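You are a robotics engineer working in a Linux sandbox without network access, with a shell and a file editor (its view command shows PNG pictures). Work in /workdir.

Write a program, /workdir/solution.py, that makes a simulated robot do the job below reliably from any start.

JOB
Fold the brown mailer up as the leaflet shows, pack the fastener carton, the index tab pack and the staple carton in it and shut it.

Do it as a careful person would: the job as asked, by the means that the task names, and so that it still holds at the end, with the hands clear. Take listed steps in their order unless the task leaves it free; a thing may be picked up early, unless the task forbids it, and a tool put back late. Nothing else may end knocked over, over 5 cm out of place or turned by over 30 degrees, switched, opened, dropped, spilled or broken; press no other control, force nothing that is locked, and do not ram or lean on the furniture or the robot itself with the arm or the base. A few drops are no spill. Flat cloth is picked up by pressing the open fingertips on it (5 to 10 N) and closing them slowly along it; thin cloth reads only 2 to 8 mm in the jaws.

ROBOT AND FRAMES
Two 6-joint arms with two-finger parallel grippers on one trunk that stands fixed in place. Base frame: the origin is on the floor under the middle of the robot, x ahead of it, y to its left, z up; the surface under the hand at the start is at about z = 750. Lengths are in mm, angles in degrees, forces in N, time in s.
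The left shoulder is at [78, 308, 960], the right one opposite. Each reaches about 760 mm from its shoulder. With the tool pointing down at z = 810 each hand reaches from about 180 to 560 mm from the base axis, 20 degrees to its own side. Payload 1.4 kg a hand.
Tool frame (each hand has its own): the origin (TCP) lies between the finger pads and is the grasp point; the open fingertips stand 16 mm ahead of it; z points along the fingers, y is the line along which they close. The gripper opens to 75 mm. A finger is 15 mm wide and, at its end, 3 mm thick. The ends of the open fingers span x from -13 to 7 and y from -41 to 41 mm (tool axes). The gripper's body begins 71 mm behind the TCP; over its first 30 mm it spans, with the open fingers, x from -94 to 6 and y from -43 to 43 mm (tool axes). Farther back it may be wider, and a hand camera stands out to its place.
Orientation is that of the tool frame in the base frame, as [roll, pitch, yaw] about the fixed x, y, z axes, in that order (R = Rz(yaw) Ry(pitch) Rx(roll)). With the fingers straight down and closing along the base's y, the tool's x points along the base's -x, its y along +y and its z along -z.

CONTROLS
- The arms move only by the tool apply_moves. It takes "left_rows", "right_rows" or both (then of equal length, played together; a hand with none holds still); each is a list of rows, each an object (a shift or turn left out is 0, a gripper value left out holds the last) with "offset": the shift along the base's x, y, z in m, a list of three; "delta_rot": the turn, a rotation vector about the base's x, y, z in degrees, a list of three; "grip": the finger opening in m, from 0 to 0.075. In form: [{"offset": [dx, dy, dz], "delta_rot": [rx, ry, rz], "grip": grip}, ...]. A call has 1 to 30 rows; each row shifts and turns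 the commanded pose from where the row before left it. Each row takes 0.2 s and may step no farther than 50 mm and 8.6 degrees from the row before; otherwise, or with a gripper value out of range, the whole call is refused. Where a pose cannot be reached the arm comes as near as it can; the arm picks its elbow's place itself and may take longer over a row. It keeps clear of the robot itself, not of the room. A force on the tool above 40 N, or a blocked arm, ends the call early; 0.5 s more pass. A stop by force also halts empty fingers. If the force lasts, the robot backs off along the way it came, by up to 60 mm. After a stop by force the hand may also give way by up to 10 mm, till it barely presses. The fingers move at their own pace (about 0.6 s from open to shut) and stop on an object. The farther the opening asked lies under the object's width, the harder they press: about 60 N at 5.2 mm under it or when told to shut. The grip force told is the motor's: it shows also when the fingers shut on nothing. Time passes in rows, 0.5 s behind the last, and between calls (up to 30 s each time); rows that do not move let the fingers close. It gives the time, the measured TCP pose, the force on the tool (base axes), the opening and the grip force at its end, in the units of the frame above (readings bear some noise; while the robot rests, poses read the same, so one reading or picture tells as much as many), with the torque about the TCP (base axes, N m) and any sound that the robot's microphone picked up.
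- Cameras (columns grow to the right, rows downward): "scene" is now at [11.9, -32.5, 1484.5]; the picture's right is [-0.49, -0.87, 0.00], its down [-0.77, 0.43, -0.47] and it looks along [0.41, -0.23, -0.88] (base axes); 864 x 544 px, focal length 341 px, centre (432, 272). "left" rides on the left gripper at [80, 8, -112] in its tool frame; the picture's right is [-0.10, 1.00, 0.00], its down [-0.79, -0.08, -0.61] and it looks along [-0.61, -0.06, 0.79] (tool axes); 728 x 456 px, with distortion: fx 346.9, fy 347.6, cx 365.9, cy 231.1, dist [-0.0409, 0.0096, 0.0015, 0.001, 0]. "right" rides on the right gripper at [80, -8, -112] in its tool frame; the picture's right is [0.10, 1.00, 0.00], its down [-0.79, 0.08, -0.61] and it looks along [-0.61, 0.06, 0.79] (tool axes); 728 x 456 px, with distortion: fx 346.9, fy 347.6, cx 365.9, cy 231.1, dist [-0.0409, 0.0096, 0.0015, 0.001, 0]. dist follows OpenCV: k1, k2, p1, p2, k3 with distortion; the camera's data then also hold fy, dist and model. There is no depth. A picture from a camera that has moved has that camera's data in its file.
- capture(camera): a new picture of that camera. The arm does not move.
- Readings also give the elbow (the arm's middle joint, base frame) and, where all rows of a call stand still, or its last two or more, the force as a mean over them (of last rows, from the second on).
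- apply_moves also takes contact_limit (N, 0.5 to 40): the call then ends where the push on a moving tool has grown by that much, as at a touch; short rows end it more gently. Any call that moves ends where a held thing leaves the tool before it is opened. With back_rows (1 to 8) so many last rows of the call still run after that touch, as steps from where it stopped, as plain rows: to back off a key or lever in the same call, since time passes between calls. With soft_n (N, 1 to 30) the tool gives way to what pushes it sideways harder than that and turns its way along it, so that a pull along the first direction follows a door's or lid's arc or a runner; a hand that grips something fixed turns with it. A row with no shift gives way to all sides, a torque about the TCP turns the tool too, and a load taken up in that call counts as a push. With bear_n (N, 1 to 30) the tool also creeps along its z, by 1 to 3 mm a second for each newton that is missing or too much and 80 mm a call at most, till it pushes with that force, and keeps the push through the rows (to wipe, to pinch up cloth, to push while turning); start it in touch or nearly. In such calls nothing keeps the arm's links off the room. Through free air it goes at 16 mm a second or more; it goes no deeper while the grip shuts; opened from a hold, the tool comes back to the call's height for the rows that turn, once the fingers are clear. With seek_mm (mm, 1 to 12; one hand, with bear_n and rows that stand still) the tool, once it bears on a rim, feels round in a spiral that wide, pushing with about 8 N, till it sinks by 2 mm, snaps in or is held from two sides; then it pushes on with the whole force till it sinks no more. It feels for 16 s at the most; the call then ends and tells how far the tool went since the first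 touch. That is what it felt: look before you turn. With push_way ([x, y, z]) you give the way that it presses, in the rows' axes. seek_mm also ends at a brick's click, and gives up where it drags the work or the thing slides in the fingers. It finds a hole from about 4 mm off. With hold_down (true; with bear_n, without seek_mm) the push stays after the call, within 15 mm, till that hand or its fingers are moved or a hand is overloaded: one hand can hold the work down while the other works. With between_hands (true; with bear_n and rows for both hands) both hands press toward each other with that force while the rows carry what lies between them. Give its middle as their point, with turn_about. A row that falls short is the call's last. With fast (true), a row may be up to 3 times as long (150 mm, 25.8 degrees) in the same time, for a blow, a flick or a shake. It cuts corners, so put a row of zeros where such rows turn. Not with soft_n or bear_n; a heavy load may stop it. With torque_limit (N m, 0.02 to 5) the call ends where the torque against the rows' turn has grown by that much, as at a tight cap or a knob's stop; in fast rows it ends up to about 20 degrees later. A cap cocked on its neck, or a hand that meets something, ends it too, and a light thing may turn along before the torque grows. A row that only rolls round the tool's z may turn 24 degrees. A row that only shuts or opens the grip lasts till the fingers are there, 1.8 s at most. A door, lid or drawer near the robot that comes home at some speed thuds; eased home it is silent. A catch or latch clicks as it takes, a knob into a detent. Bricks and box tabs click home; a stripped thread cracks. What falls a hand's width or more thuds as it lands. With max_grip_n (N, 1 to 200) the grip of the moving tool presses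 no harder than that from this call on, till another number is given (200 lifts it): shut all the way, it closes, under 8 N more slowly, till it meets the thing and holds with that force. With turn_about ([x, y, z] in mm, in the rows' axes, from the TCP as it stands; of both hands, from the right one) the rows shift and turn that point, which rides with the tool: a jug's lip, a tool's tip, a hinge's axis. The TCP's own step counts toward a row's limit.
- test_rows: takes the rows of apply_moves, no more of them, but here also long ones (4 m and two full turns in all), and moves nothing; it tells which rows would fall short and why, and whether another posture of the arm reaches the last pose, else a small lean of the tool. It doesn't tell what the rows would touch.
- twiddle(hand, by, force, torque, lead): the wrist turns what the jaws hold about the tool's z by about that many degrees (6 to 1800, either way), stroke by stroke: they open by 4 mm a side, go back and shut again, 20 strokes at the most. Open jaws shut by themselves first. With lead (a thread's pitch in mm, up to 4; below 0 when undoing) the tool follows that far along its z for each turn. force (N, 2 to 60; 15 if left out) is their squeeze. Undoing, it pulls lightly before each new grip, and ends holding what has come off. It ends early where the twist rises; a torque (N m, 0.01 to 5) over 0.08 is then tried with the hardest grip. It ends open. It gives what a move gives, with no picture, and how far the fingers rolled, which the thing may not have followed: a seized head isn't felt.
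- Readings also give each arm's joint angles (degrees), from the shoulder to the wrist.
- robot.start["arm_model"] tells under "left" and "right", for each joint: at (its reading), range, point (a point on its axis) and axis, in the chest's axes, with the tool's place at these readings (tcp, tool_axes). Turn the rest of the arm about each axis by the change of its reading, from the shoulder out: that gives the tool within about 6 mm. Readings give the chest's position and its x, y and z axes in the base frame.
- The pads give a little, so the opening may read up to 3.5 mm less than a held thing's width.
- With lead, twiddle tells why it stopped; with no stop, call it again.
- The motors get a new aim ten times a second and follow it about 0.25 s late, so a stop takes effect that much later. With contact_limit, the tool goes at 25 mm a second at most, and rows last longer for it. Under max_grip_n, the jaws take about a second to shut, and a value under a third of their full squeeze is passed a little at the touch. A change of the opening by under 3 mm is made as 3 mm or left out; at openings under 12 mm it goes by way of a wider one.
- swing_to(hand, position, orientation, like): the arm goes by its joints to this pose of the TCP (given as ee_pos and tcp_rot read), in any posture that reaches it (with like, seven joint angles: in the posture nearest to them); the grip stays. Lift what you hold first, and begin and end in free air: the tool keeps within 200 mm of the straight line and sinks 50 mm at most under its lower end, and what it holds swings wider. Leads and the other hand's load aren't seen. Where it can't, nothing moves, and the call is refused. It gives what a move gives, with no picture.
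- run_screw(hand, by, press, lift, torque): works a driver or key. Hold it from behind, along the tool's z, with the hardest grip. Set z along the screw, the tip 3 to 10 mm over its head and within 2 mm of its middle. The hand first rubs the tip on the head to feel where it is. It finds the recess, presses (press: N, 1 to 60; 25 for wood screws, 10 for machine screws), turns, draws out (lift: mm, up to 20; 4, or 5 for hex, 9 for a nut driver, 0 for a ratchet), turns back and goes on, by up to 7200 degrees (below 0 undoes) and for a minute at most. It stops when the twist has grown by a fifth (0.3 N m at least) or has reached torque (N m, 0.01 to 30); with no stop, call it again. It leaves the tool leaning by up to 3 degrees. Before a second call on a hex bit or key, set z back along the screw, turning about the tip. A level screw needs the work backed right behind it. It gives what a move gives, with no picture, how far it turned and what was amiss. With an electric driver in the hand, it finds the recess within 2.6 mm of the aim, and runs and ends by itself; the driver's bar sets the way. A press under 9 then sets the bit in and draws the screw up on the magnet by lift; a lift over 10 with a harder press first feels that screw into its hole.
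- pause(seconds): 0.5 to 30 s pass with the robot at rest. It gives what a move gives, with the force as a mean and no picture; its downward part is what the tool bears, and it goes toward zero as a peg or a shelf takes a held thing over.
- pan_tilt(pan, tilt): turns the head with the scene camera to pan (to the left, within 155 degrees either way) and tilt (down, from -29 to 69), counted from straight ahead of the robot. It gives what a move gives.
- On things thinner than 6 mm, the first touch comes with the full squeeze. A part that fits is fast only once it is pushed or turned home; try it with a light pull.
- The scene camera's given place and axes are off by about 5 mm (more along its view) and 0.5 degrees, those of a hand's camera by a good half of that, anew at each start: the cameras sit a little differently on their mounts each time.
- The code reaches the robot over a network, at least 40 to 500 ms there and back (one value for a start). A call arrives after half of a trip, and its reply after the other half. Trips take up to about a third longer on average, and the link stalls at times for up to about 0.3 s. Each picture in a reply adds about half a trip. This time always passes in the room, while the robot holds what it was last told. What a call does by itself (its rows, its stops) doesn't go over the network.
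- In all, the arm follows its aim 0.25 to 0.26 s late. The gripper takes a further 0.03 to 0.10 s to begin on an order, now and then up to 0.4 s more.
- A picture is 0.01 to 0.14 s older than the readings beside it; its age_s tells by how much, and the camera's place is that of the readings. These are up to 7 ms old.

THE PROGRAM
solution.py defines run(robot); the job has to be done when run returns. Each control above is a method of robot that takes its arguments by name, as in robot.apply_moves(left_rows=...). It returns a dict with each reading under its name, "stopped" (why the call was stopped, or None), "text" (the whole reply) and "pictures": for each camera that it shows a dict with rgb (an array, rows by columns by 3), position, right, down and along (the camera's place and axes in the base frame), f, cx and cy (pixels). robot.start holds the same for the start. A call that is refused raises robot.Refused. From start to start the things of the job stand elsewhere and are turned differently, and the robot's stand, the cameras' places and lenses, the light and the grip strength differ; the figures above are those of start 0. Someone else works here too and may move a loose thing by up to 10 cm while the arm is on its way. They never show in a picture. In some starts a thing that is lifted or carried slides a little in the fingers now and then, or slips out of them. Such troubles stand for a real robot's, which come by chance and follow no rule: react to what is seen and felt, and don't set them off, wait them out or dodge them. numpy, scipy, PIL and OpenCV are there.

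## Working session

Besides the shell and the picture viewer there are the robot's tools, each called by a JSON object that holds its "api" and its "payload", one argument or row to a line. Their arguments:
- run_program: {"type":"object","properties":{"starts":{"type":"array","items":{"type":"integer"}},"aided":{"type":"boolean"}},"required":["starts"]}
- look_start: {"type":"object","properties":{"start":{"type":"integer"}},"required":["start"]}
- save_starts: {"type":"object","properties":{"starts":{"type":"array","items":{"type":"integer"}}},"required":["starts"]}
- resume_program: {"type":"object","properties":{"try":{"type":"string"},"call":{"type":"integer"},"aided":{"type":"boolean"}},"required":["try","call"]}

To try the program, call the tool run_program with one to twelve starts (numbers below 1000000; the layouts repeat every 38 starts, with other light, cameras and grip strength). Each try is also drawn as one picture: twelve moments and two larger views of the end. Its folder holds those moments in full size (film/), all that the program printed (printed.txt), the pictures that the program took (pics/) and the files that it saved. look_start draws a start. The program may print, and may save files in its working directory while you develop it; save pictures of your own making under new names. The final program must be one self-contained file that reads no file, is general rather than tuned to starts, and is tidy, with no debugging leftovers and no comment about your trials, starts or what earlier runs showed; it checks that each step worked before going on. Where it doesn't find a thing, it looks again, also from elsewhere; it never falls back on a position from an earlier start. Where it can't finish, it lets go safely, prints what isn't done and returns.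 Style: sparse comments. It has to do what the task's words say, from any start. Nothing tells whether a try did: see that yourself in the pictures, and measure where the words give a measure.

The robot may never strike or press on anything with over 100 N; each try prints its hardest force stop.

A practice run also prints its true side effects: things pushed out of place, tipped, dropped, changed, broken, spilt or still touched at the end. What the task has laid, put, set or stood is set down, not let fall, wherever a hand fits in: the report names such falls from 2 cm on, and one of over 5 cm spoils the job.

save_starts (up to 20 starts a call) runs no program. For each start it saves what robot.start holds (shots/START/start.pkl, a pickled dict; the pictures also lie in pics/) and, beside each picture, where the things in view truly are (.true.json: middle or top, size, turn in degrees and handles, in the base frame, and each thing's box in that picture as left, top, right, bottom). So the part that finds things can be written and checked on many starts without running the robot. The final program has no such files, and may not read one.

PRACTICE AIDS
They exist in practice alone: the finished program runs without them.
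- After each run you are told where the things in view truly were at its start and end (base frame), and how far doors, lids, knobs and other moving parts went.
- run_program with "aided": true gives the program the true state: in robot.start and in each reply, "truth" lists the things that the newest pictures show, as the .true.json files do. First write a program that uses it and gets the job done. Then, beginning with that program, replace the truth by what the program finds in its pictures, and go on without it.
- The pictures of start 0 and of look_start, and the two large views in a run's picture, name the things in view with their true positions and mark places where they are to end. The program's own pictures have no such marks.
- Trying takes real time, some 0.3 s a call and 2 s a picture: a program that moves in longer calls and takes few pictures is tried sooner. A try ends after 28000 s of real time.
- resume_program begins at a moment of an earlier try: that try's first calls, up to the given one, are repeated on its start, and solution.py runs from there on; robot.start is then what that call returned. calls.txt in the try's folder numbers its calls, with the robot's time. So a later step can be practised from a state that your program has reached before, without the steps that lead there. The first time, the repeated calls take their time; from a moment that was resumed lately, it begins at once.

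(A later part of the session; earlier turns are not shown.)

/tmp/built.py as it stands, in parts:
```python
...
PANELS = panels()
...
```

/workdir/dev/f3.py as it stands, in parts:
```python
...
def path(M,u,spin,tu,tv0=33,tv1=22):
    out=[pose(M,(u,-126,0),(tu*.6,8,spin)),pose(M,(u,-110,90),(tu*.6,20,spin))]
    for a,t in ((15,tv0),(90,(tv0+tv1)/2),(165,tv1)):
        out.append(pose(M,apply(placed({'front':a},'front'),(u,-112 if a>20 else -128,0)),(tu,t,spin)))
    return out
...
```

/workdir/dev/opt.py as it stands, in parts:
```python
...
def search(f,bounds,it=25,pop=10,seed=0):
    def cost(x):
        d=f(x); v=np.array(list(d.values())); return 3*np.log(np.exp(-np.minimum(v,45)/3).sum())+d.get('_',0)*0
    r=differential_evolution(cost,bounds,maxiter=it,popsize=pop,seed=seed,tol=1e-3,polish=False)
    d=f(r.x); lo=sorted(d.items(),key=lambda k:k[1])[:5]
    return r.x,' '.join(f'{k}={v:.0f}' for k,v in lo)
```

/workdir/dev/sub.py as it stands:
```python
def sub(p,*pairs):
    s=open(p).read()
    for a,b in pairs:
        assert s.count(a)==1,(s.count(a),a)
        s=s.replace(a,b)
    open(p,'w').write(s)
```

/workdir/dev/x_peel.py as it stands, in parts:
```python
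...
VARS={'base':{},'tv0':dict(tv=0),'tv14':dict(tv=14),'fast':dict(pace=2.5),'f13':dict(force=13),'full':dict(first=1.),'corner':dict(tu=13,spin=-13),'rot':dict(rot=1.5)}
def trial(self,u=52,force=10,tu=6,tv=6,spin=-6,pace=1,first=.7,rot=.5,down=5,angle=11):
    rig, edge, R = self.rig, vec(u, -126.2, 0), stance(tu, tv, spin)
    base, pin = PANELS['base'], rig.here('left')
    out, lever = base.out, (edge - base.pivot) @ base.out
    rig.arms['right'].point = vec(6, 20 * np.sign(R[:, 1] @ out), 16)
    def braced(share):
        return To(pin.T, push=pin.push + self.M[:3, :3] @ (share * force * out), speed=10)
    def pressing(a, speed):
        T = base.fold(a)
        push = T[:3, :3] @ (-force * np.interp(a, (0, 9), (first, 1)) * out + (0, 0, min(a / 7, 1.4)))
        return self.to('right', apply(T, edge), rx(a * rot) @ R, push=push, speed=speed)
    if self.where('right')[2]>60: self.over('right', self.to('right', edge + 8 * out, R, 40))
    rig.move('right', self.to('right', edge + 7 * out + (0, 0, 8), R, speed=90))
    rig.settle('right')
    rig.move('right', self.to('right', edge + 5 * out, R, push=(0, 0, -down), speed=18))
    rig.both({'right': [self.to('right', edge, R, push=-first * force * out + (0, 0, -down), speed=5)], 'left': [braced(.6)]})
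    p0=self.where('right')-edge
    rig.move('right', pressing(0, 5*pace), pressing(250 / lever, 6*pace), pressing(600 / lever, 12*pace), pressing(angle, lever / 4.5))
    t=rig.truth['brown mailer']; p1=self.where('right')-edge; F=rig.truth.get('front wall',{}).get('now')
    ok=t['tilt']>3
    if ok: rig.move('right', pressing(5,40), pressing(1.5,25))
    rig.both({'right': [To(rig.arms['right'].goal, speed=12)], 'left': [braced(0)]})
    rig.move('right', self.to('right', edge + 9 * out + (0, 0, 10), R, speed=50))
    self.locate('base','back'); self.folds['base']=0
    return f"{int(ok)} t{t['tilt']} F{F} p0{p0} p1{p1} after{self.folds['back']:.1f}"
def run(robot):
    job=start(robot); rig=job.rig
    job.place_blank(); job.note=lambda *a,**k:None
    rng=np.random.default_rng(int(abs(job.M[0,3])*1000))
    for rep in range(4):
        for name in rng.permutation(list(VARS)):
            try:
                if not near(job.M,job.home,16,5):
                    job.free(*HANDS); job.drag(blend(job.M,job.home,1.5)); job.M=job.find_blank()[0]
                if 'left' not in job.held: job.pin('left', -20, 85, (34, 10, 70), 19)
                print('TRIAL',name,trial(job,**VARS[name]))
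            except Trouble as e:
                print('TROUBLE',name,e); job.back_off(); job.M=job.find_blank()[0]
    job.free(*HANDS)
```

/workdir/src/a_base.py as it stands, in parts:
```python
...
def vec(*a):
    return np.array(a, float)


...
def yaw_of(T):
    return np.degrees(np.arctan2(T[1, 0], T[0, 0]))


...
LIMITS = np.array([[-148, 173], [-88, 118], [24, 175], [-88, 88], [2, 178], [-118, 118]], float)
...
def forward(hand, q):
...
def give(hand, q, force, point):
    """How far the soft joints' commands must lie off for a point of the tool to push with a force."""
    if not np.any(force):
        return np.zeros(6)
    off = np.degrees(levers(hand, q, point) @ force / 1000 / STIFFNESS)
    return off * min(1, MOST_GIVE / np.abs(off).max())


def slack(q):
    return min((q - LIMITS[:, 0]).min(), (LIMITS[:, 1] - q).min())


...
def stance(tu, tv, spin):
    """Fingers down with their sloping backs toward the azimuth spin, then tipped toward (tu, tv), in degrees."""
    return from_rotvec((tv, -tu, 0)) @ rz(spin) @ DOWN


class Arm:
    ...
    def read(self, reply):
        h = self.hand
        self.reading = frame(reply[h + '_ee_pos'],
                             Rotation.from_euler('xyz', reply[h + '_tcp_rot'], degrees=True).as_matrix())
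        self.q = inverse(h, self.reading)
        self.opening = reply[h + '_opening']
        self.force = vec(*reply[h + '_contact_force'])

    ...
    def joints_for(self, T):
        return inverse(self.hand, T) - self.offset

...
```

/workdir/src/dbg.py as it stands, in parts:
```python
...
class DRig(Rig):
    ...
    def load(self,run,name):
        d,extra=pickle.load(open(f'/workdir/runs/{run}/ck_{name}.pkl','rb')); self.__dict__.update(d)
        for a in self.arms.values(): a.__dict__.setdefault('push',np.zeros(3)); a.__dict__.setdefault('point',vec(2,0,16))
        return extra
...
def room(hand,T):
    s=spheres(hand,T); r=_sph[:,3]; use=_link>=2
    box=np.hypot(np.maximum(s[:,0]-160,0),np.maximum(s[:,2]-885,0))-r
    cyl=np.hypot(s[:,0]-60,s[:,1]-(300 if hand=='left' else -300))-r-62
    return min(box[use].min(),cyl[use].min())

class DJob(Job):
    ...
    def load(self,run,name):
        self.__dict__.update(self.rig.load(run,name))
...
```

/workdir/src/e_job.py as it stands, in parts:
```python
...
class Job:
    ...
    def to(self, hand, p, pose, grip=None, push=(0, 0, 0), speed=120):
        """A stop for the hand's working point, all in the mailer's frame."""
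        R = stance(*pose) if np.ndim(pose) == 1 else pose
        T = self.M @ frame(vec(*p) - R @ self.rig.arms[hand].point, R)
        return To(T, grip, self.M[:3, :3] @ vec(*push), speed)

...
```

```bash
cd /workdir && sed -n 1,30p runs/077_start120/out.txt | cut -c1-170; cat dev/x_fault.py; grep -E "FORCE|stopped|Trouble" runs/077_start12[0145]/out.txt | cut -c1-200 | head -20
```

```text
#23 59s survey 4 4 0.57 [ 432.9 -250.4] -97.9: M=433,-245,751 -97 t0  
#24 59s leaflet 813.0: M=433,-245,751 -97 t0  
#40 96s dragged [ 405.7 -228.5] -65.1: M=405,-224,752 -64 t0  
#56 130s dragged [ 392.7 -231.1] -53.8: M=392,-226,752 -53 t0  
#78 186s survey 4 4 0.58 [ 392.  -231.6] -54.0: M=392,-226,752 -53 t0  
== checkpoint s1 at call 78
   !! 80 FORCE left 25 [-4.2  3.1 24.6] pin:257 crease_front_wall:473
#80 197s pinned left: M=392,-226,752 -53 t0   L[-29.4  82.4  -6.8]o0
   !! 81 FORCE left 26 [-4.2  5.1 25. ] over:251 peel:438
#87 209s loaded -0.5: M=392,-226,752 -53 t0   L[-29.5  76.3  -6.4]o0 R[  49.1 -126.7   -0.3]o40
#90 218s peeled 73 145: M=394,-227,752 -52 t0   L[-28.9  76.8  -6.3]o0 R[ 56.8 -55.  126.4]o40
#93 224s located [ 394.2 -233.1] -53.0 base=0.4 back=0.6 0.80: M=394,-228,752 -52 t0   L[-28.7  83.4  -6.6]o0 R[  50.1 -135.9   10.1]o40
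#99 234s loaded -0.4: M=394,-228,752 -52 t0   L[-29.8  76.5  -6.5]o0 R[  51.2 -126.6   -0.1]o40
#102 243s peeled 83 149: M=396,-229,752 -51 t0   L[-29.6  77.   -6.5]o0 R[ 58.4 -56.8 126.7]o40
#105 249s located [ 396.2 -234.3] -52.0 base=0.3 back=0.6 0.80: M=396,-229,752 -51 t0   L[-28.8  83.1  -6.6]o0 R[  51.3 -135.9   11. ]o40
#111 258s loaded -0.6: M=396,-229,752 -51 t0   L[-30.3  76.8  -6.5]o0 R[  50.3 -126.8   -0.2]o40
#114 267s peeled 82 148: M=397,-229,752 -50 t0   L[-29.9  76.9  -6.4]o0 R[ 57.6 -57.9 126.4]o40
#117 273s located [ 397.  -235.1] -51.6 base=0.3 back=0.6 0.80: M=397,-229,752 -50 t0   L[-29.2  82.7  -6.6]o0 R[  49.4 -136.4   10. ]o40
   !! 123 FORCE left 25 [ 0.3  7.  24.2] peel:445 crease_front_wall:474
#123 283s loaded -0.8: M=397,-230,752 -50 t0   L[-30.   76.9  -6.4]o0 R[  47.7 -127.     0. ]o40
#126 292s peeled 82 148: M=398,-230,752 -50 t0   L[-29.7  76.8  -6.4]o0 R[ 55.8 -56.3 126.7]o40
#129 298s located [ 397.7 -236. ] -51.1 base=0.4 back=0.7 0.81: M=398,-230,752 -50 t0   L[-28.9  82.2  -6.9]o0 R[  49.1 -136.8   10.4]o40
TB peel:461 < crease_front_wall:474 < wrapped:70
Trouble with the front wall: the card does not come off the table.
#130 298s trouble: M=398,-230,752 -50 t0   L[-29.4  82.4  -6.9]o0 R[  46.8 -137.1   10.4]o40
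#141 324s backed: M=399,-231,752 -50 t0  
#142 324s located [ 398.4 -236.5] -51.2 base=1.7 back=2.1 front=-7.0 0.92: M=399,-231,752 -50 t0  
#144 336s pinned left: M=399,-231,752 -50 t0   L[-28.6  84.   -6.7]o0
#151 348s loaded -0.1: M=399,-231,752 -50 t0   L[-29.1  78.1  -6.5]o0 R[  52.6 -126.3   -0.3]o40
   !! 152 FORCE left 25 [ 1.   7.3 24.4] peel:449 crease_front_wall:474
import sys; sys.path.insert(0,'/workdir/src')
from dbg import *
import traceback
FAULT={120:'out',121:'pivot',122:'deafL',123:'curlR',124:'curlL',125:'shove'}
class F(DJob):
    fault=None
    def hit(self,name):
        if self.fault==name: self.fault=None; print('FAULT',name); self.mark('fault'); return True
    def steps(self): return super().steps()[:8-self.first]
    def wedge_side(self,s):
        super().wedge_side(s); a=self.rig.arms['right']
        if s<0 and self.hit('out'):
            self.rig.move('right',*[To(a.goal,14,a.push,300)]*6); self.rig.move('right',*[To(a.goal,0,a.push,300)]*4); self.note('slipped','scene')
        if s<0 and self.hit('pivot'):
            self.rig.move('right',To(self.M@PANELS['back'].fold(-14)@inv(self.M)@a.goal,push=a.push,speed=40))
    def seat_wall(self,hand,*a):
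        if self.hit('curl'+hand[0].upper()): self.rig.move(hand,*[To(a[0],0)]*6); self.rig.wait(20); self.rig.move(hand,*[To(a[0],24)]*3); self.rig.clicks=-9; self.dead=True
        if getattr(self,'dead',0): return
        super().seat_wall(hand,*a)
        if hand=='left' and self.rig.clicks>=2 and self.hit('deafL'): self.rig.clicks=-9; self.dead=True
    def back_off(self):
        self.dead=False; super().back_off(); self.note('backed','scene')
    def fold_left_side(self):
        if self.hit('shove'):
            self.free(*HANDS); self.hold_blank('right'); M=self.M; self.carry('right',flat(M[0,3]-20,M[1,3]-90,yaw_of(M)+10)); self.free('right'); self.M=M
        super().fold_left_side()
def run(robot):
    begin(); job=F(DRig(robot)); job.fault=FAULT[int(os.getcwd().split('start')[1])]
    try: job.work()
    except Exception as e:
        print('TB',' < '.join(f'{f.name}:{f.lineno}' for f in traceback.extract_tb(e.__traceback__)[::-1]),repr(e)); job.note('FAILED','scene')
runs/077_start120/out.txt:   !! 80 FORCE left 25 [-4.2  3.1 24.6] pin:257 crease_front_wall:473
runs/077_start120/out.txt:   !! 81 FORCE left 26 [-4.2  5.1 25. ] over:251 peel:438
runs/077_start120/out.txt:   !! 123 FORCE left 25 [ 0.3  7.  24.2] peel:445 crease_front_wall:474
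runs/077_start120/out.txt:Trouble with the front wall: the card does not come off the table.
runs/077_start120/out.txt:   !! 152 FORCE left 25 [ 1.   7.3 24.4] peel:449 crease_front_wall:474
runs/077_start120/out.txt:   !! 153 FORCE left 25 [ 1.2  6.7 24.2] peel:451 crease_front_wall:474
runs/077_start120/out.txt:   !! 164 FORCE left 26 [ 1.1  7.9 24.3] peel:449 crease_front_wall:474
runs/077_start120/out.txt:   !! 165 FORCE left 25 [ 1.1  7.9 24.2] peel:451 crease_front_wall:474
runs/077_start120/out.txt:   !! 177 FORCE left 25 [ 1.1  5.4 24.6] peel:451 crease_front_wall:474
runs/077_start120/out.txt:Trouble with the front wall: the card does not come off the table.
runs/077_start120/out.txt:   !! 271 FORCE left 25 [-3.4  5.7 24.6] peel:454 crease_front_wall:474
runs/077_start120/out.txt:   !! 274 FORCE left 25 [-4.   4.6 24.5] peel:442 crease_front_wall:474
runs/077_start120/out.txt:   !! 275 FORCE left 25 [-3.2  4.2 24.7] peel:443 crease_front_wall:474
runs/077_start120/out.txt:   !! 277 FORCE left 25 [ 0.8  7.4 24.2] peel:445 crease_front_wall:474
runs/077_start120/out.txt:Trouble with the front wall: the card does not come off the table.
runs/077_start120/out.txt:   !! 320 FORCE left 26 [-0.4  2.5 25.6] pin:257 crease_front_wall:473
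runs/077_start120/out.txt:   !! 321 FORCE left 26 [-2.   3.3 25.9] over:251 peel:438
runs/077_start120/out.txt:   !! 350 FORCE left 25 [ 0.6  8.3 24.1] peel:449 crease_front_wall:474
runs/077_start120/out.txt:   !! 359 FORCE left 25 [-4.4  5.4 24.2] peel:443 crease_front_wall:474
runs/077_start120/out.txt:   !! 361 FORCE left 26 [-0.5  8.3 24.3] peel:445 crease_front_wall:474
```

```bash
cd /workdir && cat > dev/t_room.py <<'E'
import sys; sys.path.insert(0,'/workdir/src')
from dbg import *
for run in ('075_start116','075_start119','077_start120','077_start121','077_start122','077_start123','077_start124','077_start125'):
    d,extra=pickle.load(open(f'/workdir/runs/{run}/ck_s1.pkl','rb'))
    rig=DRig.__new__(DRig); rig.__dict__.update(d); job=DJob(rig); job.__dict__.update(extra)
    arm=rig.arms['right']; s=f'{run} M={job.M[:2,3]} {yaw_of(job.M):.0f} off={arm.offset}'
    for tv in (6,13):
        R=stance(6,tv,-6); out=PANELS['base'].out; arm.point=vec(6,20*np.sign(R[:,1]@out),16)
        st=job.to('right',vec(52,-126.2,0),R,push=-7*out+(0,0,-5))
        q=arm.joints_for(st.T); g=give('right',q+arm.offset,st.push,arm.point)
        s+=f'\n   tv{tv} q={q} slack={slack(q):.0f} room={room("right",forward("right",q)):.0f} loaded slack={slack(q+g):.0f} room={room("right",forward("right",q+g)):.0f} g={g}'
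    print(s)
print(LIMITS.T)
E
python3 dev/t_room.py; sed -n 196,254p src/a_base.py
```

```text
075_start116 M=[ 393.6 -230.3] -54 off=[-0.4 -0.1  0.1  1.4 -0.2 -3.7]
   tv6 q=[-14.9  21.8 132.6  15.8  89.2  48.1] slack=42 room=101 loaded slack=43 room=123 g=[ 1.   0.2 -0.9 -6.8 -5.   2. ]
   tv13 q=[-18.6  19.4 137.3   9.4  83.   45.1] slack=38 room=88 loaded slack=38 room=105 g=[ 1.   0.3 -0.7 -5.7 -4.6  1.7]
075_start119 M=[ 389. -231.] -54 off=[-0.8  0.5 -0.5  1.2 -1.2  4.7]
   tv6 q=[-14.9  20.4 134.3  15.5  90.2  39.4] slack=41 room=78 loaded slack=42 room=100 g=[ 1.   0.2 -0.9 -6.8 -5.   2. ]
   tv13 q=[-18.6  18.1 139.    9.2  83.9  36.4] slack=36 room=65 loaded slack=37 room=83 g=[ 1.   0.3 -0.7 -5.7 -4.6  1.7]
077_start120 M=[ 392.  -231.6] -54 off=[-2.4  0.2 -0.2  1.  -2.4  0.5]
   tv6 q=[-13.2  21.1 133.4  16.   91.4  44. ] slack=42 room=88 loaded slack=42 room=110 g=[ 1.   0.2 -0.9 -6.8 -5.   2. ]
   tv13 q=[-16.9  18.8 138.2   9.6  85.2  41. ] slack=37 room=75 loaded slack=38 room=93 g=[ 1.   0.3 -0.8 -5.7 -4.5  1.7]
077_start121 M=[ 388. -232.] -53 off=[-1.7  0.2 -0.3  0.2 -1.2  0.7]
   tv6 q=[-14.3  21.1 133.6  16.9  90.   42.1] slack=41 room=83 loaded slack=42 room=104 g=[ 1.   0.2 -0.8 -6.6 -5.1  2. ]
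   tv13 q=[-18.1  18.9 138.1  10.7  83.6  39. ] slack=37 room=70 loaded slack=38 room=87 g=[ 1.   0.3 -0.7 -5.5 -4.7  1.7]
077_start122 M=[ 392.5 -228.5] -53 off=[ 1.4 -0.3  0.1 -1.4 -0.6 -0.5]
   tv6 q=[-16.5  22.1 132.3  18.7  89.5  44.1] slack=43 room=89 loaded slack=44 room=111 g=[ 1.   0.2 -0.9 -6.7 -5.   2. ]
   tv13 q=[-20.2  19.9 136.9  12.5  83.2  41.1] slack=38 room=76 loaded slack=39 room=93 g=[ 1.   0.3 -0.7 -5.6 -4.6  1.7]
077_start123 M=[ 394.8 -231.7] -54 off=[ 1.1 -0.3 -0.  -1.8  0.7 -0.4]
   tv6 q=[-16.5  21.9 132.8  19.   88.4  45.3] slack=42 room=89 loaded slack=43 room=110 g=[ 1.   0.2 -0.9 -6.9 -4.9  2. ]
   tv13 q=[-20.2  19.5 137.6  12.5  82.2  42.3] slack=37 room=75 loaded slack=38 room=92 g=[ 1.   0.3 -0.8 -5.8 -4.5  1.7]
077_start124 M=[ 387.6 -229.4] -54 off=[ 1.4 -0.2  0.2  0.7  2.1  0.9]
   tv6 q=[-16.9  21.  134.   15.9  86.9  43.4] slack=41 room=86 loaded slack=42 room=107 g=[ 1.   0.2 -0.9 -6.8 -5.   2. ]
   tv13 q=[-20.6  18.7 138.7   9.6  80.6  40.3] slack=36 room=72 loaded slack=37 room=89 g=[ 1.   0.3 -0.8 -5.7 -4.6  1.7]
077_start125 M=[ 390.3 -231.6] -53 off=[-1.7  0.6 -0.4  1.9  1.2  0.4]
   tv6 q=[-14.   20.9 133.3  15.2  87.7  43. ] slack=42 room=89 loaded slack=43 room=110 g=[ 1.   0.2 -0.9 -6.7 -5.1  2. ]
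   tv13 q=[-17.7  18.6 137.9   9.   81.3  39.9] slack=37 room=76 loaded slack=38 room=93 g=[ 1.   0.3 -0.7 -5.6 -4.6  1.7]
[[-148.  -88.   24.  -88.    2. -118.]
 [ 173.  118.  175.   88.  178.  118.]]
class Arm:
    """What is known of one arm: its joints' offsets, play and friction, and its camera's seat."""
    PLAY = vec(.3, .05, 0, .1, .18, .08)

    def __init__(self, hand, reply):
        self.hand = hand
        self.offset = np.zeros(6)
        self.mount = camera_mount(hand)
        self.way, self.rub, self.bias, self.trim = np.zeros((4, 6))
        self.read(reply)
        self.stay()
        self.grip = self.opening
        self.point = vec(2, 0, 16)

    def stay(self):
        self.command, self.aim, self.push = self.reading, self.q.copy(), np.zeros(3)

    def read(self, reply):
        h = self.hand
        self.reading = frame(reply[h + '_ee_pos'],
                             Rotation.from_euler('xyz', reply[h + '_tcp_rot'], degrees=True).as_matrix())
        self.q = inverse(h, self.reading)
        self.opening = reply[h + '_opening']
        self.force = vec(*reply[h + '_contact_force'])

    def true_joints(self, q):
        return q + self.offset - self.PLAY * self.way

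    @property
    def pose(self):
        return forward(self.hand, self.true_joints(self.q))

    @property
    def goal(self):
        return forward(self.hand, self.aim + self.offset)

    @property
    def short(self):
        """The way from the working point to its goal."""
        return apply(self.goal, self.point) - apply(self.pose, self.point)

    def joints_for(self, T):
        return inverse(self.hand, T) - self.offset

    @property
    def miss(self):
        return self.aim + self.offset - self.true_joints(self.q)

    def lead(self, q, way):
        """How far each joint's command has to run ahead of it; friction and sag grow with its load."""
        upper, fore, hand = sind(q[1]), cosd(q[1] + q[2] - 104), cosd(q[1] + q[2] + q[3] - 90)
        load = vec(0, upper + .55 * fore + .2 * hand, fore + .3 * hand, hand, 0, 0)
        friction = vec(.43, .41, .22, 1.26, 1.03, 1) + vec(0, 1.14, .85, .34, 0, 0) * np.abs(load)
        return way * (friction + self.rub + self.PLAY) - vec(0, .19, .24, 0, 0, 0) * load + self.bias + self.trim

    def learn(self):
        """After a way through free air, splits what each joint missed into a lasting and a passing part."""
        miss = np.clip(self.miss, -1, 1) * (np.abs(self.way) == 1)
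        self.rub, self.bias, self.trim = self.rub + .04 * miss * self.way, self.bias + .06 * miss, .45 * miss
```

```bash
cd /workdir && python3 - <<'E'
import glob,re,collections
rows=[]
for f in sorted(glob.glob('runs/0[67]*/out.txt')):
    L=open(f).read().split('\n'); res=[]
    for i,l in enumerate(L):
        m=re.search(r'loaded (-?[\d.]+):.*R\[\s*(\S+)\s+(\S+)\s+(\S+?)\s*\]',l)
        if m:
            nx=next((x for x in L[i+1:i+5] if 'peeled' in x),'')
            t=re.search(r' t(\d+)',nx); res.append((float(m[1]),float(m[4]),int(t[1])>20 if t else False))
    if res and '077' not in f: rows.append((f[5:17],res))
print(len(rows))
for n,res in rows: print(n,' '.join(f"{a:.1f}/{z:.1f}{'+' if ok else 'x'}" for a,z,ok in res))
E
```

```text
81
060_start41/ 1.2/-0.3+
060_start43/ 0.3/-0.8+
060_start44/ 0.9/-0.5+
060_start46/ 2.0/-0.1+
060_start47/ 0.1/-2.6+
060_start48/ 2.5/0.8+
060_start49/ -0.9/-0.3+
060_start50/ -0.3/-0.9+
060_start51/ 0.9/1.1+
061_start52/ 0.8/0.7x 1.1/0.7+
061_start53/ 1.4/-0.2+
061_start54/ -0.1/1.6+
061_start55/ 1.5/0.0+
061_start56/ 1.6/0.8+
061_start57/ 0.2/-0.6+
061_start58/ 1.9/0.7x 2.0/0.8+
061_start59/ 0.5/0.3+
061_start60/ -0.0/-0.1+
061_start61/ 0.9/-0.4+
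061_start62/ 2.1/-0.1x 1.4/-0.5+
061_start63/ 2.1/0.4+
062_start64/ 1.2/-0.6+
062_start65/ 1.5/0.2+
062_start66/ 1.6/0.8+
062_start67/ -2.8/-2.4+
062_start68/ 2.3/1.0+
062_start69/ -0.0/-0.1+
062_start70/ 1.3/0.4+
062_start71/ -3.5/0.5+
062_start72/ 1.2/-0.0+
062_start73/ 23.1/4.3x 0.0/0.4x -0.1/0.2x 0.7/0.2+
062_start74/ 1.2/0.4+
062_start75/ -5.0/-0.9+
064_start76/ 1.6/1.0+
064_start77/ 1.2/0.2+
064_start78/ 1.0/0.6+
064_start79/ 1.5/0.1+
066_start82/ 0.1/-0.2x 0.6/-0.7+
066_start83/ 0.8/-0.2+
066_start84/ 1.9/-0.1x 2.3/0.2+
066_start85/ -3.0/-2.1+
066_start86/ 2.3/0.9+
066_start87/ -1.0/-0.5+
066_start88/ -0.7/-0.7+
066_start89/ -2.6/-1.3+
066_start90/ 2.3/1.3x 2.6/1.3x 2.5/1.3+
066_start91/ 1.2/0.2+
066_start92/ 0.2/0.4+
066_start93/ 1.0/0.3+
069_start100 1.1/-0.3+
069_start101 0.8/0.2+
069_start102 0.2/-0.1+
069_start103 1.7/0.6+
069_start85/ -1.2/-2.6+
069_start89/ -3.2/0.5+
069_start94/ 1.8/1.0+
069_start95/ -0.2/-0.7+
069_start96/ 1.8/0.7+
069_start97/ 0.7/0.5+
069_start98/ 0.6/-0.7+
069_start99/ 0.9/-0.1+
073_start104 1.2/0.5+
073_start105 1.0/-0.4+
073_start106 1.8/0.5x 2.1/0.5+
073_start107 0.3/0.1+
073_start108 1.3/0.1+
073_start109 0.7/0.5+
073_start110 1.3/-0.4+
073_start111 -0.0/-0.1x 0.3/-0.2+
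073_start112 1.4/0.5+
073_start113 1.9/0.3+
073_start114 2.0/0.7+
073_start115 -0.0/-0.0x 0.2/-0.0+
075_start116 2.1/0.8+
075_start117 0.5/-0.1+
075_start118 1.0/0.4x 0.8/0.4+
075_start119 -0.2/-1.1x 0.3/-1.1x 1.1/-1.1+
075_start204 2.5/0.8x 3.3/1.0+
075_start205 0.8/-0.0+
075_start207 0.9/0.2+
075_start208 1.4/0.8x 1.5/0.7+
```

```bash
cd /workdir && python3 - <<'E'
import sys; sys.path.insert(0,'dev')
from sub import sub
s=open('dev/x_peel.py').read()
a=s.index('VARS='); b=s.index('\n',a)
s=s[:a]+"VARS={'t13':dict(tv=13,rot=1/3),'old':{},'t4':dict(tv=4),'fast':dict(pace=2.5),'full':dict(first=1.),'corner':dict(tu=13,spin=-13),'rot':dict(rot=1.5,angle=5),'f7':dict(force=7.5),'cf':dict(tu=13,spin=-13,pace=2.5,rot=1,angle=6)}"+s[b:]
s=s.replace('angle=11','angle=8').replace("ok=t['tilt']>3","ok=t['tilt']>2").replace('pressing(5,40), pressing(1.5,25)','pressing(3,40), pressing(1.5,25)')
s=s.replace("after{self.folds['back']:.1f}\"","B{rig.truth['back wall']['now']} F{rig.truth['front wall']['now']}\"")
s=s.replace("for rep in range(4):\n        for name in rng.permutation(list(VARS)):","for rep in range(3):\n        for name in ['t13']+list(rng.permutation(list(VARS)[1:])):")
open('dev/x_peel2.py','w').write(s)
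E
cp dev/x_peel2.py solution.py
```

```text
(no output)
```

{"api": "run_program", "payload": {
  "starts": [120,121,124,125,119,90],
  "aided": true
}}

```text
start 120: the program ran to its end; ended at 718 s after 382 calls; force stops 0; side effects: none; picture: runs/078_start120/film.png
truly, at the start (base frame, mm): brown mailer middle [433.0, -245.0, 751.0], turned -97.0 degrees; fastener carton middle [390.0, 190.0, 766.0], turned -93.0 degrees; brown mailer inside top [436.0, -246.0, 753.0], turned -97.0 degrees; index tab pack middle [475.0, 190.0, 766.0], turned -90.0 degrees; staple carton middle [560.0, 190.0, 766.0], turned -87.0 degrees; brown mailer left front ear middle [356.0, -120.0, 751.0], turned to -0.0 degrees (shut 90.0, open 0.0); brown mailer front wall middle [341.0, -234.0, 751.0], turned to 0.0 degrees (shut 90.0, open 0.0); brown mailer left outer wall middle [448.0, -118.0, 751.0], turned to -0.0 degrees (shut 90.0, open 0.0); brown mailer left wall top middle [452.0, -80.0, 751.0], turned to 0.0 degrees (shut 90.0, open 0.0); brown mailer left inner wall middle [456.0, -43.0, 751.0], turned to 0.0 degrees (shut 90.0, open 0.0); brown mailer right front ear middle [329.0, -349.0, 751.0], turned to -0.0 degrees (shut 90.0, open 0.0); brown mailer left back ear middle [536.0, -141.0, 751.0], turned to 0.0 degrees (shut 90.0, open 0.0); brown mailer back wall middle [524.0, -256.0, 751.0], turned to -0.0 degrees (shut 90.0, open 0.0); brown mailer right outer wall middle [417.0, -372.0, 751.0], turned to -0.0 degrees (shut 90.0, open 0.0); brown mailer right wall top middle [413.0, -410.0, 751.0], turned to 0.0 degrees (shut 90.0, open 0.0); brown mailer right back ear middle [509.0, -370.0, 751.0], turned to 0.0 degrees (shut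 90.0, open 0.0)
truly, at the end (base frame, mm): brown mailer middle [400.0, -232.0, 752.0], turned -47.0 degrees; fastener carton middle [390.0, 190.0, 766.0], turned -93.0 degrees; brown mailer inside top [403.0, -230.0, 753.0], turned -47.0 degrees; index tab pack middle [475.0, 190.0, 766.0], turned -90.0 degrees; staple carton middle [560.0, 190.0, 766.0], turned -87.0 degrees; brown mailer right front ear middle [413.0, -379.0, 752.0], turned to 0.0 degrees (shut 90.0, open 0.0); brown mailer front wall middle [333.0, -295.0, 752.0], turned to 1.2 degrees (shut 90.0, open 0.0); brown mailer left front ear middle [255.0, -210.0, 752.0], turned to 0.0 degrees (shut 90.0, open 0.0); brown mailer right outer wall middle [488.0, -326.0, 752.0], turned to 0.6 degrees (shut 90.0, open 0.0); brown mailer right wall top middle [513.0, -353.0, 752.0], turned to -0.1 degrees (shut 90.0, open 0.0); brown mailer right inner wall middle [539.0, -380.0, 753.0], turned to 0.0 degrees (shut 90.0, open 0.0); brown mailer left outer wall middle [313.0, -139.0, 752.0], turned to 0.6 degrees (shut 90.0, open 0.0); cleaning drawer middle [413.0, -600.0, 637.0], slid to 0.0 (shut 0.0, open 270.0); brown mailer left wall top middle [287.0, -111.0, 752.0], turned to -0.0 degrees (shut 90.0, open 0.0); brown mailer right back ear middle [545.0, -255.0, 752.0], turned to 0.0 degrees (shut 90.0, open 0.0); brown mailer back wall middle [467.0, -169.0, 751.0], turned to -0.0 degrees (shut 90.0, open 0.0)
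truly, parts that move: brown mailer left front ear turns from 90 (shut) to 0 (open) degrees: -0 at the start, -0 to -0 on the way, 0 at the end; brown mailer front wall turns from 90 (shut) to 0 (open) degrees: 0 at the start, 0 to 3.7 on the way, 1.2 at the end; brown mailer left outer wall turns from 90 (shut) to 0 (open) degrees: -0 at the start, -0 to 1.5 on the way, 0.6 at the end; brown mailer left wall top turns from 90 (shut) to 0 (open) degrees: 0 at the start, 0 to 0 on the way, -0 at the end; brown mailer left inner wall turns from 90 (shut) to 0 (open) degrees: 0 at the start, 0 to 0 on the way, -0 at the end; brown mailer right front ear turns from 90 (shut) to 0 (open) degrees: -0 at the start, -0 to -0 on the way, 0 at the end; brown mailer left back ear turns from 90 (shut) to 0 (open) degrees: 0 at the start, 0 to 0.2 on the way, 0.2 at the end; brown mailer back wall turns from 90 (shut) to 0 (open) degrees: -0 at the start, -0 to 7.8 on the way, -0 at the end

start 121: the program ran to its end; ended at 706 s after 388 calls; force stops 0; side effects: none; picture: runs/078_start121/film.png
truly, at the start (base frame, mm): brown mailer middle [325.0, -214.0, 751.0], turned -99.0 degrees; fastener carton middle [340.0, 140.0, 766.0], turned -93.0 degrees; brown mailer inside top [329.0, -215.0, 753.0], turned -99.0 degrees; index tab pack middle [425.0, 140.0, 766.0], turned -90.0 degrees; staple carton middle [510.0, 140.0, 766.0], turned -87.0 degrees; brown mailer back wall middle [416.0, -229.0, 751.0], turned to -0.0 degrees (shut 90.0, open 0.0); brown mailer left outer wall middle [346.0, -88.0, 751.0], turned to -0.0 degrees (shut 90.0, open 0.0); brown mailer left back ear middle [433.0, -115.0, 751.0], turned to 0.0 degrees (shut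 90.0, open 0.0); brown mailer front wall middle [235.0, -200.0, 751.0], turned to 0.0 degrees (shut 90.0, open 0.0); brown mailer left wall top middle [352.0, -51.0, 751.0], turned to 0.0 degrees (shut 90.0, open 0.0); brown mailer left front ear middle [254.0, -86.0, 751.0], turned to -0.0 degrees (shut 90.0, open 0.0); brown mailer left inner wall middle [358.0, -14.0, 751.0], turned to 0.0 degrees (shut 90.0, open 0.0); brown mailer right outer wall middle [305.0, -341.0, 751.0], turned to -0.0 degrees (shut 90.0, open 0.0); brown mailer lid middle [505.0, -244.0, 751.0], turned to -0.0 degrees (shut 90.0, open 0.0); brown mailer right back ear middle [396.0, -343.0, 751.0], turned to 0.0 degrees (shut 90.0, open 0.0); brown mailer left lid wing middle [523.0, -137.0, 751.0], turned to 0.0 degrees (shut 90.0, open 0.0)
truly, at the end (base frame, mm): brown mailer middle [394.0, -229.0, 755.0], turned -46.0 degrees; fastener carton middle [340.0, 140.0, 766.0], turned -93.0 degrees; brown mailer inside top [397.0, -226.0, 756.0], turned -46.0 degrees; index tab pack middle [425.0, 140.0, 766.0], turned -90.0 degrees; staple carton middle [510.0, 140.0, 766.0], turned -87.0 degrees; brown mailer front wall middle [329.0, -292.0, 767.0], turned to 9.7 degrees (shut 90.0, open 0.0); brown mailer right front ear middle [411.0, -374.0, 767.0], turned to -0.0 degrees (shut 90.0, open 0.0); brown mailer left front ear middle [249.0, -209.0, 767.0], turned to 0.0 degrees (shut 90.0, open 0.0); brown mailer right outer wall middle [483.0, -320.0, 756.0], turned to 0.8 degrees (shut 90.0, open 0.0); brown mailer right wall top middle [510.0, -347.0, 756.0], turned to -0.1 degrees (shut 90.0, open 0.0); brown mailer right inner wall middle [536.0, -374.0, 757.0], turned to 0.1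 degrees (shut 90.0, open 0.0); brown mailer left outer wall middle [304.0, -137.0, 756.0], turned to 0.8 degrees (shut 90.0, open 0.0); brown mailer left wall top middle [278.0, -110.0, 756.0], turned to -0.0 degrees (shut 90.0, open 0.0); cleaning drawer middle [363.0, -650.0, 637.0], slid to 0.0 (shut 0.0, open 270.0); brown mailer right back ear middle [539.0, -248.0, 752.0], turned to 0.0 degrees (shut 90.0, open 0.0); brown mailer back wall middle [460.0, -164.0, 751.0], turned to 3.7 degrees (shut 90.0, open 0.0)
truly, parts that move: brown mailer back wall turns from 90 (shut) to 0 (open) degrees: -0 at the start, -0 to 18.4 on the way, 3.7 at the end; brown mailer left outer wall turns from 90 (shut) to 0 (open) degrees: -0 at the start, -0 to 3.1 on the way, 0.8 at the end; brown mailer left back ear turns from 90 (shut) to 0 (open) degrees: 0 at the start, 0 to 0.2 on the way, 0.2 at the end; brown mailer front wall turns from 90 (shut) to 0 (open) degrees: 0 at the start, -0.1 to 25 on the way, 9.7 at the end; brown mailer left wall top turns from 90 (shut) to 0 (open) degrees: 0 at the start, 0 to 0 on the way, -0 at the end; brown mailer left front ear turns from 90 (shut) to 0 (open) degrees: -0 at the start, -0 to -0 on the way, 0 at the end; brown mailer left inner wall turns from 90 (shut) to 0 (open) degrees: 0 at the start, 0 to 0 on the way, -0 at the end; brown mailer right outer wall turns from 90 (shut) to 0 (open) degrees: -0 at the start, -0 to 2.9 on the way, 0.8 at the end

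start 124: the program ran to its end; ended at 619 s after 371 calls; force stops 0; side effects: none; picture: runs/078_start124/film.png
truly, at the start (base frame, mm): brown mailer middle [385.0, -183.0, 751.0], turned -72.0 degrees; fastener carton middle [339.0, 251.0, 766.0], turned -95.0 degrees; brown mailer inside top [388.0, -182.0, 753.0], turned -72.0 degrees; index tab pack middle [424.0, 249.0, 766.0], turned -91.0 degrees; staple carton middle [509.0, 247.0, 766.0], turned -88.0 degrees; brown mailer left front ear middle [263.0, -101.0, 751.0], turned to -0.0 degrees (shut 90.0, open 0.0); brown mailer left outer wall middle [345.0, -62.0, 751.0], turned to -0.0 degrees (shut 90.0, open 0.0); brown mailer left wall top middle [333.0, -26.0, 751.0], turned to 0.0 degrees (shut 90.0, open 0.0); brown mailer left inner wall middle [322.0, 10.0, 751.0], turned to 0.0 degrees (shut 90.0, open 0.0); brown mailer front wall middle [297.0, -212.0, 751.0], turned to 0.0 degrees (shut 90.0, open 0.0); brown mailer left back ear middle [435.0, -45.0, 751.0], turned to 0.0 degrees (shut 90.0, open 0.0); goods board middle [424.0, 249.0, 754.0], turned -91.0 degrees; brown mailer back wall middle [472.0, -155.0, 751.0], turned to -0.0 degrees (shut 90.0, open 0.0); brown mailer left lid wing middle [525.0, -25.0, 751.0], turned to 0.0 degrees (shut 90.0, open 0.0); brown mailer right front ear middle [334.0, -321.0, 751.0], turned to -0.0 degrees (shut 90.0, open 0.0); brown mailer right outer wall middle [424.0, -305.0, 751.0], turned to -0.0 degrees (shut 90.0, open 0.0)
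truly, at the end (base frame, mm): brown mailer middle [405.0, -236.0, 752.0], turned -49.0 degrees; fastener carton middle [339.0, 251.0, 766.0], turned -95.0 degrees; brown mailer inside top [408.0, -234.0, 753.0], turned -49.0 degrees; index tab pack middle [424.0, 249.0, 766.0], turned -91.0 degrees; staple carton middle [509.0, 247.0, 766.0], turned -88.0 degrees; brown mailer right front ear middle [412.0, -383.0, 752.0], turned to -0.0 degrees (shut 90.0, open 0.0); brown mailer front wall middle [336.0, -296.0, 752.0], turned to 1.3 degrees (shut 90.0, open 0.0); brown mailer left front ear middle [261.0, -208.0, 752.0], turned to 0.0 degrees (shut 90.0, open 0.0); goods board middle [424.0, 249.0, 754.0], turned -91.0 degrees; brown mailer right outer wall middle [489.0, -333.0, 752.0], turned to 0.6 degrees (shut 90.0, open 0.0); brown mailer right wall top middle [514.0, -361.0, 752.0], turned to -0.1 degrees (shut 90.0, open 0.0); cleaning drawer middle [364.0, -550.0, 637.0], slid to 0.0 (shut 0.0, open 270.0); brown mailer right inner wall middle [538.0, -389.0, 753.0], turned to 0.0 degrees (shut 90.0, open 0.0); brown mailer left outer wall middle [321.0, -140.0, 752.0], turned to 0.6 degrees (shut 90.0, open 0.0); stationery drawer middle [364.0, 250.0, 637.0], slid to 0.0 (shut 0.0, open 270.0); brown mailer left wall top middle [296.0, -111.0, 752.0], turned to -0.0 degrees (shut 90.0, open 0.0)
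truly, parts that move: brown mailer left front ear turns from 90 (shut) to 0 (open) degrees: -0 at the start, -0 to -0 on the way, 0 at the end; brown mailer left outer wall turns from 90 (shut) to 0 (open) degrees: -0 at the start, -0 to 1.4 on the way, 0.6 at the end; brown mailer left wall top turns from 90 (shut) to 0 (open) degrees: 0 at the start, 0 to 0 on the way, -0 at the end; brown mailer left inner wall turns from 90 (shut) to 0 (open) degrees: 0 at the start, 0 to 0 on the way, -0 at the end; brown mailer front wall turns from 90 (shut) to 0 (open) degrees: 0 at the start, 0 to 3.6 on the way, 1.3 at the end; brown mailer left back ear turns from 90 (shut) to 0 (open) degrees: 0 at the start, 0 to 0.2 on the way, 0.1 at the end; brown mailer back wall turns from 90 (shut) to 0 (open) degrees: -0 at the start, -0 to 7.6 on the way, -0 at the end; brown mailer left lid wing turns from 90 (shut) to 0 (open) degrees: 0 at the start, 0 to 0.1 on the way, 0.1 at the end

start 125: the program ran to its end; ended at 600 s after 372 calls; force stops 0; side effects: none; picture: runs/078_start125/film.png
truly, at the start (base frame, mm): brown mailer middle [436.0, -132.0, 751.0], turned -90.0 degrees; fastener carton middle [390.0, 290.0, 766.0], turned -93.0 degrees; brown mailer inside top [440.0, -132.0, 753.0], turned -90.0 degrees; index tab pack middle [475.0, 290.0, 766.0], turned -90.0 degrees; staple carton middle [560.0, 290.0, 766.0], turned -87.0 degrees; brown mailer left front ear middle [345.0, -16.0, 751.0], turned to -0.0 degrees (shut 90.0, open 0.0); brown mailer front wall middle [344.0, -132.0, 751.0], turned to 0.0 degrees (shut 90.0, open 0.0); brown mailer left inner wall middle [435.0, 72.0, 751.0], turned to 0.0 degrees (shut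 90.0, open 0.0); goods board middle [475.0, 290.0, 754.0], turned -90.0 degrees; brown mailer left outer wall middle [435.0, -4.0, 751.0], turned to -0.0 degrees (shut 90.0, open 0.0); brown mailer left wall top middle [435.0, 34.0, 751.0], turned to 0.0 degrees (shut 90.0, open 0.0); brown mailer right front ear middle [345.0, -247.0, 751.0], turned to -0.0 degrees (shut 90.0, open 0.0); brown mailer right outer wall middle [436.0, -260.0, 751.0], turned to -0.0 degrees (shut 90.0, open 0.0); brown mailer left back ear middle [526.0, -16.0, 751.0], turned to 0.0 degrees (shut 90.0, open 0.0); brown mailer back wall middle [528.0, -131.0, 751.0], turned to -0.0 degrees (shut 90.0, open 0.0); stationery drawer middle [414.0, 300.0, 637.0], slid to 0.0 (shut 0.0, open 270.0)
truly, at the end (base frame, mm): brown mailer middle [404.0, -227.0, 751.0], turned -46.0 degrees; fastener carton middle [390.0, 290.0, 766.0], turned -93.0 degrees; brown mailer inside top [407.0, -224.0, 753.0], turned -46.0 degrees; index tab pack middle [475.0, 290.0, 766.0], turned -90.0 degrees; staple carton middle [560.0, 290.0, 766.0], turned -87.0 degrees; brown mailer front wall middle [338.0, -291.0, 752.0], turned to 1.2 degrees (shut 90.0, open 0.0); brown mailer right front ear middle [420.0, -373.0, 752.0], turned to 0.0 degrees (shut 90.0, open 0.0); brown mailer left front ear middle [258.0, -207.0, 752.0], turned to 0.0 degrees (shut 90.0, open 0.0); brown mailer right outer wall middle [493.0, -318.0, 752.0], turned to 0.6 degrees (shut 90.0, open 0.0); brown mailer right wall top middle [520.0, -345.0, 752.0], turned to -0.0 degrees (shut 90.0, open 0.0); brown mailer right inner wall middle [546.0, -372.0, 753.0], turned to 0.0 degrees (shut 90.0, open 0.0); goods board middle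 [475.0, 290.0, 754.0], turned -90.0 degrees; cleaning drawer middle [414.0, -500.0, 637.0], slid to 0.0 (shut 0.0, open 270.0); brown mailer left outer wall middle [314.0, -135.0, 752.0], turned to 0.6 degrees (shut 90.0, open 0.0); brown mailer left wall top middle [288.0, -108.0, 752.0], turned to -0.0 degrees (shut 90.0, open 0.0); stationery drawer middle [414.0, 300.0, 637.0], slid to 0.0 (shut 0.0, open 270.0)
truly, parts that move: brown mailer left front ear turns from 90 (shut) to 0 (open) degrees: -0 at the start, -0 to -0 on the way, 0 at the end; brown mailer front wall turns from 90 (shut) to 0 (open) degrees: 0 at the start, 0 to 3.9 on the way, 1.2 at the end; brown mailer left inner wall turns from 90 (shut) to 0 (open) degrees: 0 at the start, 0 to 0 on the way, -0 at the end; brown mailer left outer wall turns from 90 (shut) to 0 (open) degrees: -0 at the start, -0 to 1.5 on the way, 0.6 at the end; brown mailer left wall top turns from 90 (shut) to 0 (open) degrees: 0 at the start, 0 to 0 on the way, -0 at the end; brown mailer right front ear turns from 90 (shut) to 0 (open) degrees: -0 at the start, -0 to -0 on the way, 0 at the end; brown mailer right outer wall turns from 90 (shut) to 0 (open) degrees: -0 at the start, -0 to 1.4 on the way, 0.6 at the end; brown mailer left back ear turns from 90 (shut) to 0 (open) degrees: 0 at the start, 0 to 0.1 on the way, 0.1 at the end

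start 119: the program ran to its end; ended at 605 s after 388 calls; force stops 0; side effects: none; picture: runs/078_start119/film.png
truly, at the start (base frame, mm): brown mailer middle [432.0, -125.0, 751.0], turned -87.0 degrees; fastener carton middle [340.0, 290.0, 766.0], turned -93.0 degrees; brown mailer inside top [436.0, -124.0, 753.0], turned -87.0 degrees; index tab pack middle [425.0, 290.0, 766.0], turned -90.0 degrees; staple carton middle [510.0, 290.0, 766.0], turned -87.0 degrees; brown mailer left front ear middle [335.0, -14.0, 751.0], turned to -0.0 degrees (shut 90.0, open 0.0); brown mailer front wall middle [341.0, -130.0, 751.0], turned to 0.0 degrees (shut 90.0, open 0.0); brown mailer left outer wall middle [425.0, 3.0, 751.0], turned to -0.0 degrees (shut 90.0, open 0.0); brown mailer left wall top middle [423.0, 41.0, 751.0], turned to 0.0 degrees (shut 90.0, open 0.0); brown mailer right front ear middle [348.0, -245.0, 751.0], turned to -0.0 degrees (shut 90.0, open 0.0); brown mailer left inner wall middle [421.0, 78.0, 751.0], turned to 0.0 degrees (shut 90.0, open 0.0); brown mailer right outer wall middle [440.0, -252.0, 751.0], turned to -0.0 degrees (shut 90.0, open 0.0); brown mailer left back ear middle [516.0, -4.0, 751.0], turned to 0.0 degrees (shut 90.0, open 0.0); brown mailer back wall middle [524.0, -119.0, 751.0], turned to -0.0 degrees (shut 90.0, open 0.0); brown mailer right wall top middle [442.0, -290.0, 751.0], turned to 0.0 degrees (shut 90.0, open 0.0); goods board middle [425.0, 290.0, 754.0], turned -90.0 degrees
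truly, at the end (base frame, mm): brown mailer middle [399.0, -235.0, 751.0], turned -51.0 degrees; fastener carton middle [340.0, 290.0, 766.0], turned -93.0 degrees; brown mailer inside top [402.0, -232.0, 753.0], turned -51.0 degrees; index tab pack middle [425.0, 290.0, 766.0], turned -90.0 degrees; staple carton middle [510.0, 290.0, 766.0], turned -87.0 degrees; brown mailer right front ear middle [402.0, -382.0, 752.0], turned to -0.0 degrees (shut 90.0, open 0.0); brown mailer front wall middle [328.0, -293.0, 752.0], turned to 1.3 degrees (shut 90.0, open 0.0); goods board middle [425.0, 290.0, 754.0], turned -90.0 degrees; brown mailer left front ear middle [255.0, -203.0, 752.0], turned to 0.0 degrees (shut 90.0, open 0.0); brown mailer right outer wall middle [480.0, -334.0, 752.0], turned to 0.6 degrees (shut 90.0, open 0.0); brown mailer right wall top middle [504.0, -363.0, 752.0], turned to -0.1 degrees (shut 90.0, open 0.0); cleaning drawer middle [363.0, -500.0, 637.0], slid to 0.0 (shut 0.0, open 270.0); brown mailer right inner wall middle [528.0, -392.0, 753.0], turned to 0.0 degrees (shut 90.0, open 0.0); stationery drawer middle [364.0, 300.0, 637.0], slid to 0.0 (shut 0.0, open 270.0); brown mailer left outer wall middle [317.0, -136.0, 752.0], turned to 0.6 degrees (shut 90.0, open 0.0); brown mailer right back ear middle [542.0, -267.0, 752.0], turned to 0.0 degrees (shut 90.0, open 0.0)
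truly, parts that move: brown mailer left front ear turns from 90 (shut) to 0 (open) degrees: -0 at the start, -0 to -0 on the way, 0 at the end; brown mailer front wall turns from 90 (shut) to 0 (open) degrees: 0 at the start, 0 to 3.8 on the way, 1.3 at the end; brown mailer left outer wall turns from 90 (shut) to 0 (open) degrees: -0 at the start, -0 to 1.5 on the way, 0.6 at the end; brown mailer left wall top turns from 90 (shut) to 0 (open) degrees: 0 at the start, 0 to 0 on the way, 0 at the end; brown mailer right front ear turns from 90 (shut) to 0 (open) degrees: -0 at the start, -0 to -0 on the way, -0 at the end; brown mailer left inner wall turns from 90 (shut) to 0 (open) degrees: 0 at the start, 0 to 0 on the way, -0 at the end; brown mailer right outer wall turns from 90 (shut) to 0 (open) degrees: -0 at the start, -0 to 1.6 on the way, 0.6 at the end; brown mailer left back ear turns from 90 (shut) to 0 (open) degrees: 0 at the start, 0 to 0.2 on the way, 0.1 at the end

start 90: the program ran to its end; ended at 684 s after 403 calls; force stops 0; side effects: none; picture: runs/078_start90/film.png
truly, at the start (base frame, mm): brown mailer middle [411.0, -272.0, 751.0], turned -90.0 degrees; fastener carton middle [340.0, 90.0, 766.0], turned -93.0 degrees; brown mailer inside top [415.0, -272.0, 753.0], turned -90.0 degrees; index tab pack middle [425.0, 90.0, 766.0], turned -90.0 degrees; staple carton middle [510.0, 90.0, 766.0], turned -87.0 degrees; brown mailer front wall middle [320.0, -272.0, 751.0], turned to 0.0 degrees (shut 90.0, open 0.0); goods board middle [425.0, 90.0, 754.0], turned -90.0 degrees; brown mailer left front ear middle [321.0, -157.0, 751.0], turned to -0.0 degrees (shut 90.0, open 0.0); brown mailer left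 outer wall middle [411.0, -144.0, 751.0], turned to -0.0 degrees (shut 90.0, open 0.0); brown mailer right front ear middle [321.0, -388.0, 751.0], turned to -0.0 degrees (shut 90.0, open 0.0); brown mailer back wall middle [503.0, -272.0, 751.0], turned to -0.0 degrees (shut 90.0, open 0.0); brown mailer right outer wall middle [411.0, -400.0, 751.0], turned to -0.0 degrees (shut 90.0, open 0.0); brown mailer left wall top middle [411.0, -106.0, 751.0], turned to 0.0 degrees (shut 90.0, open 0.0); brown mailer left back ear middle [502.0, -157.0, 751.0], turned to 0.0 degrees (shut 90.0, open 0.0); brown mailer left inner wall middle [411.0, -69.0, 751.0], turned to 0.0 degrees (shut 90.0, open 0.0); brown mailer right wall top middle [411.0, -438.0, 751.0], turned to 0.0 degrees (shut 90.0, open 0.0)
truly, at the end (base frame, mm): brown mailer middle [404.0, -233.0, 752.0], turned -50.0 degrees; fastener carton middle [340.0, 90.0, 766.0], turned -93.0 degrees; brown mailer inside top [407.0, -231.0, 753.0], turned -50.0 degrees; index tab pack middle [425.0, 90.0, 766.0], turned -90.0 degrees; staple carton middle [510.0, 90.0, 766.0], turned -87.0 degrees; brown mailer right front ear middle [408.0, -380.0, 752.0], turned to 0.0 degrees (shut 90.0, open 0.0); brown mailer front wall middle [333.0, -292.0, 752.0], turned to 1.2 degrees (shut 90.0, open 0.0); brown mailer left front ear middle [260.0, -203.0, 752.0], turned to 0.0 degrees (shut 90.0, open 0.0); brown mailer right outer wall middle [486.0, -331.0, 752.0], turned to 0.6 degrees (shut 90.0, open 0.0); brown mailer right wall top middle [510.0, -360.0, 752.0], turned to -0.1 degrees (shut 90.0, open 0.0); brown mailer right inner wall middle [534.0, -389.0, 753.0], turned to 0.1 degrees (shut 90.0, open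 0.0); brown mailer left outer wall middle [321.0, -135.0, 752.0], turned to 0.6 degrees (shut 90.0, open 0.0); brown mailer right back ear middle [547.0, -264.0, 752.0], turned to 0.0 degrees (shut 90.0, open 0.0); brown mailer left wall top middle [297.0, -106.0, 752.0], turned to 0.1 degrees (shut 90.0, open 0.0); brown mailer back wall middle [474.0, -174.0, 751.0], turned to -0.0 degrees (shut 90.0, open 0.0); cleaning drawer middle [363.0, -700.0, 637.0], slid to 0.0 (shut 0.0, open 270.0)
truly, parts that move: brown mailer front wall turns from 90 (shut) to 0 (open) degrees: 0 at the start, 0 to 3.4 on the way, 1.2 at the end; brown mailer left front ear turns from 90 (shut) to 0 (open) degrees: -0 at the start, -0 to -0 on the way, 0 at the end; brown mailer left outer wall turns from 90 (shut) to 0 (open) degrees: -0 at the start, -0 to 1.4 on the way, 0.6 at the end; brown mailer right front ear turns from 90 (shut) to 0 (open) degrees: -0 at the start, -0 to -0 on the way, 0 at the end; brown mailer back wall turns from 90 (shut) to 0 (open) degrees: -0 at the start, -0 to 7.3 on the way, -0 at the end; brown mailer right outer wall turns from 90 (shut) to 0 (open) degrees: -0 at the start, -0 to 1.4 on the way, 0.6 at the end; brown mailer left wall top turns from 90 (shut) to 0 (open) degrees: 0 at the start, 0 to 0.1 on the way, 0.1 at the end; brown mailer left back ear turns from 90 (shut) to 0 (open) degrees: 0 at the start, 0 to 0.1 on the way, 0.1 at the end
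```

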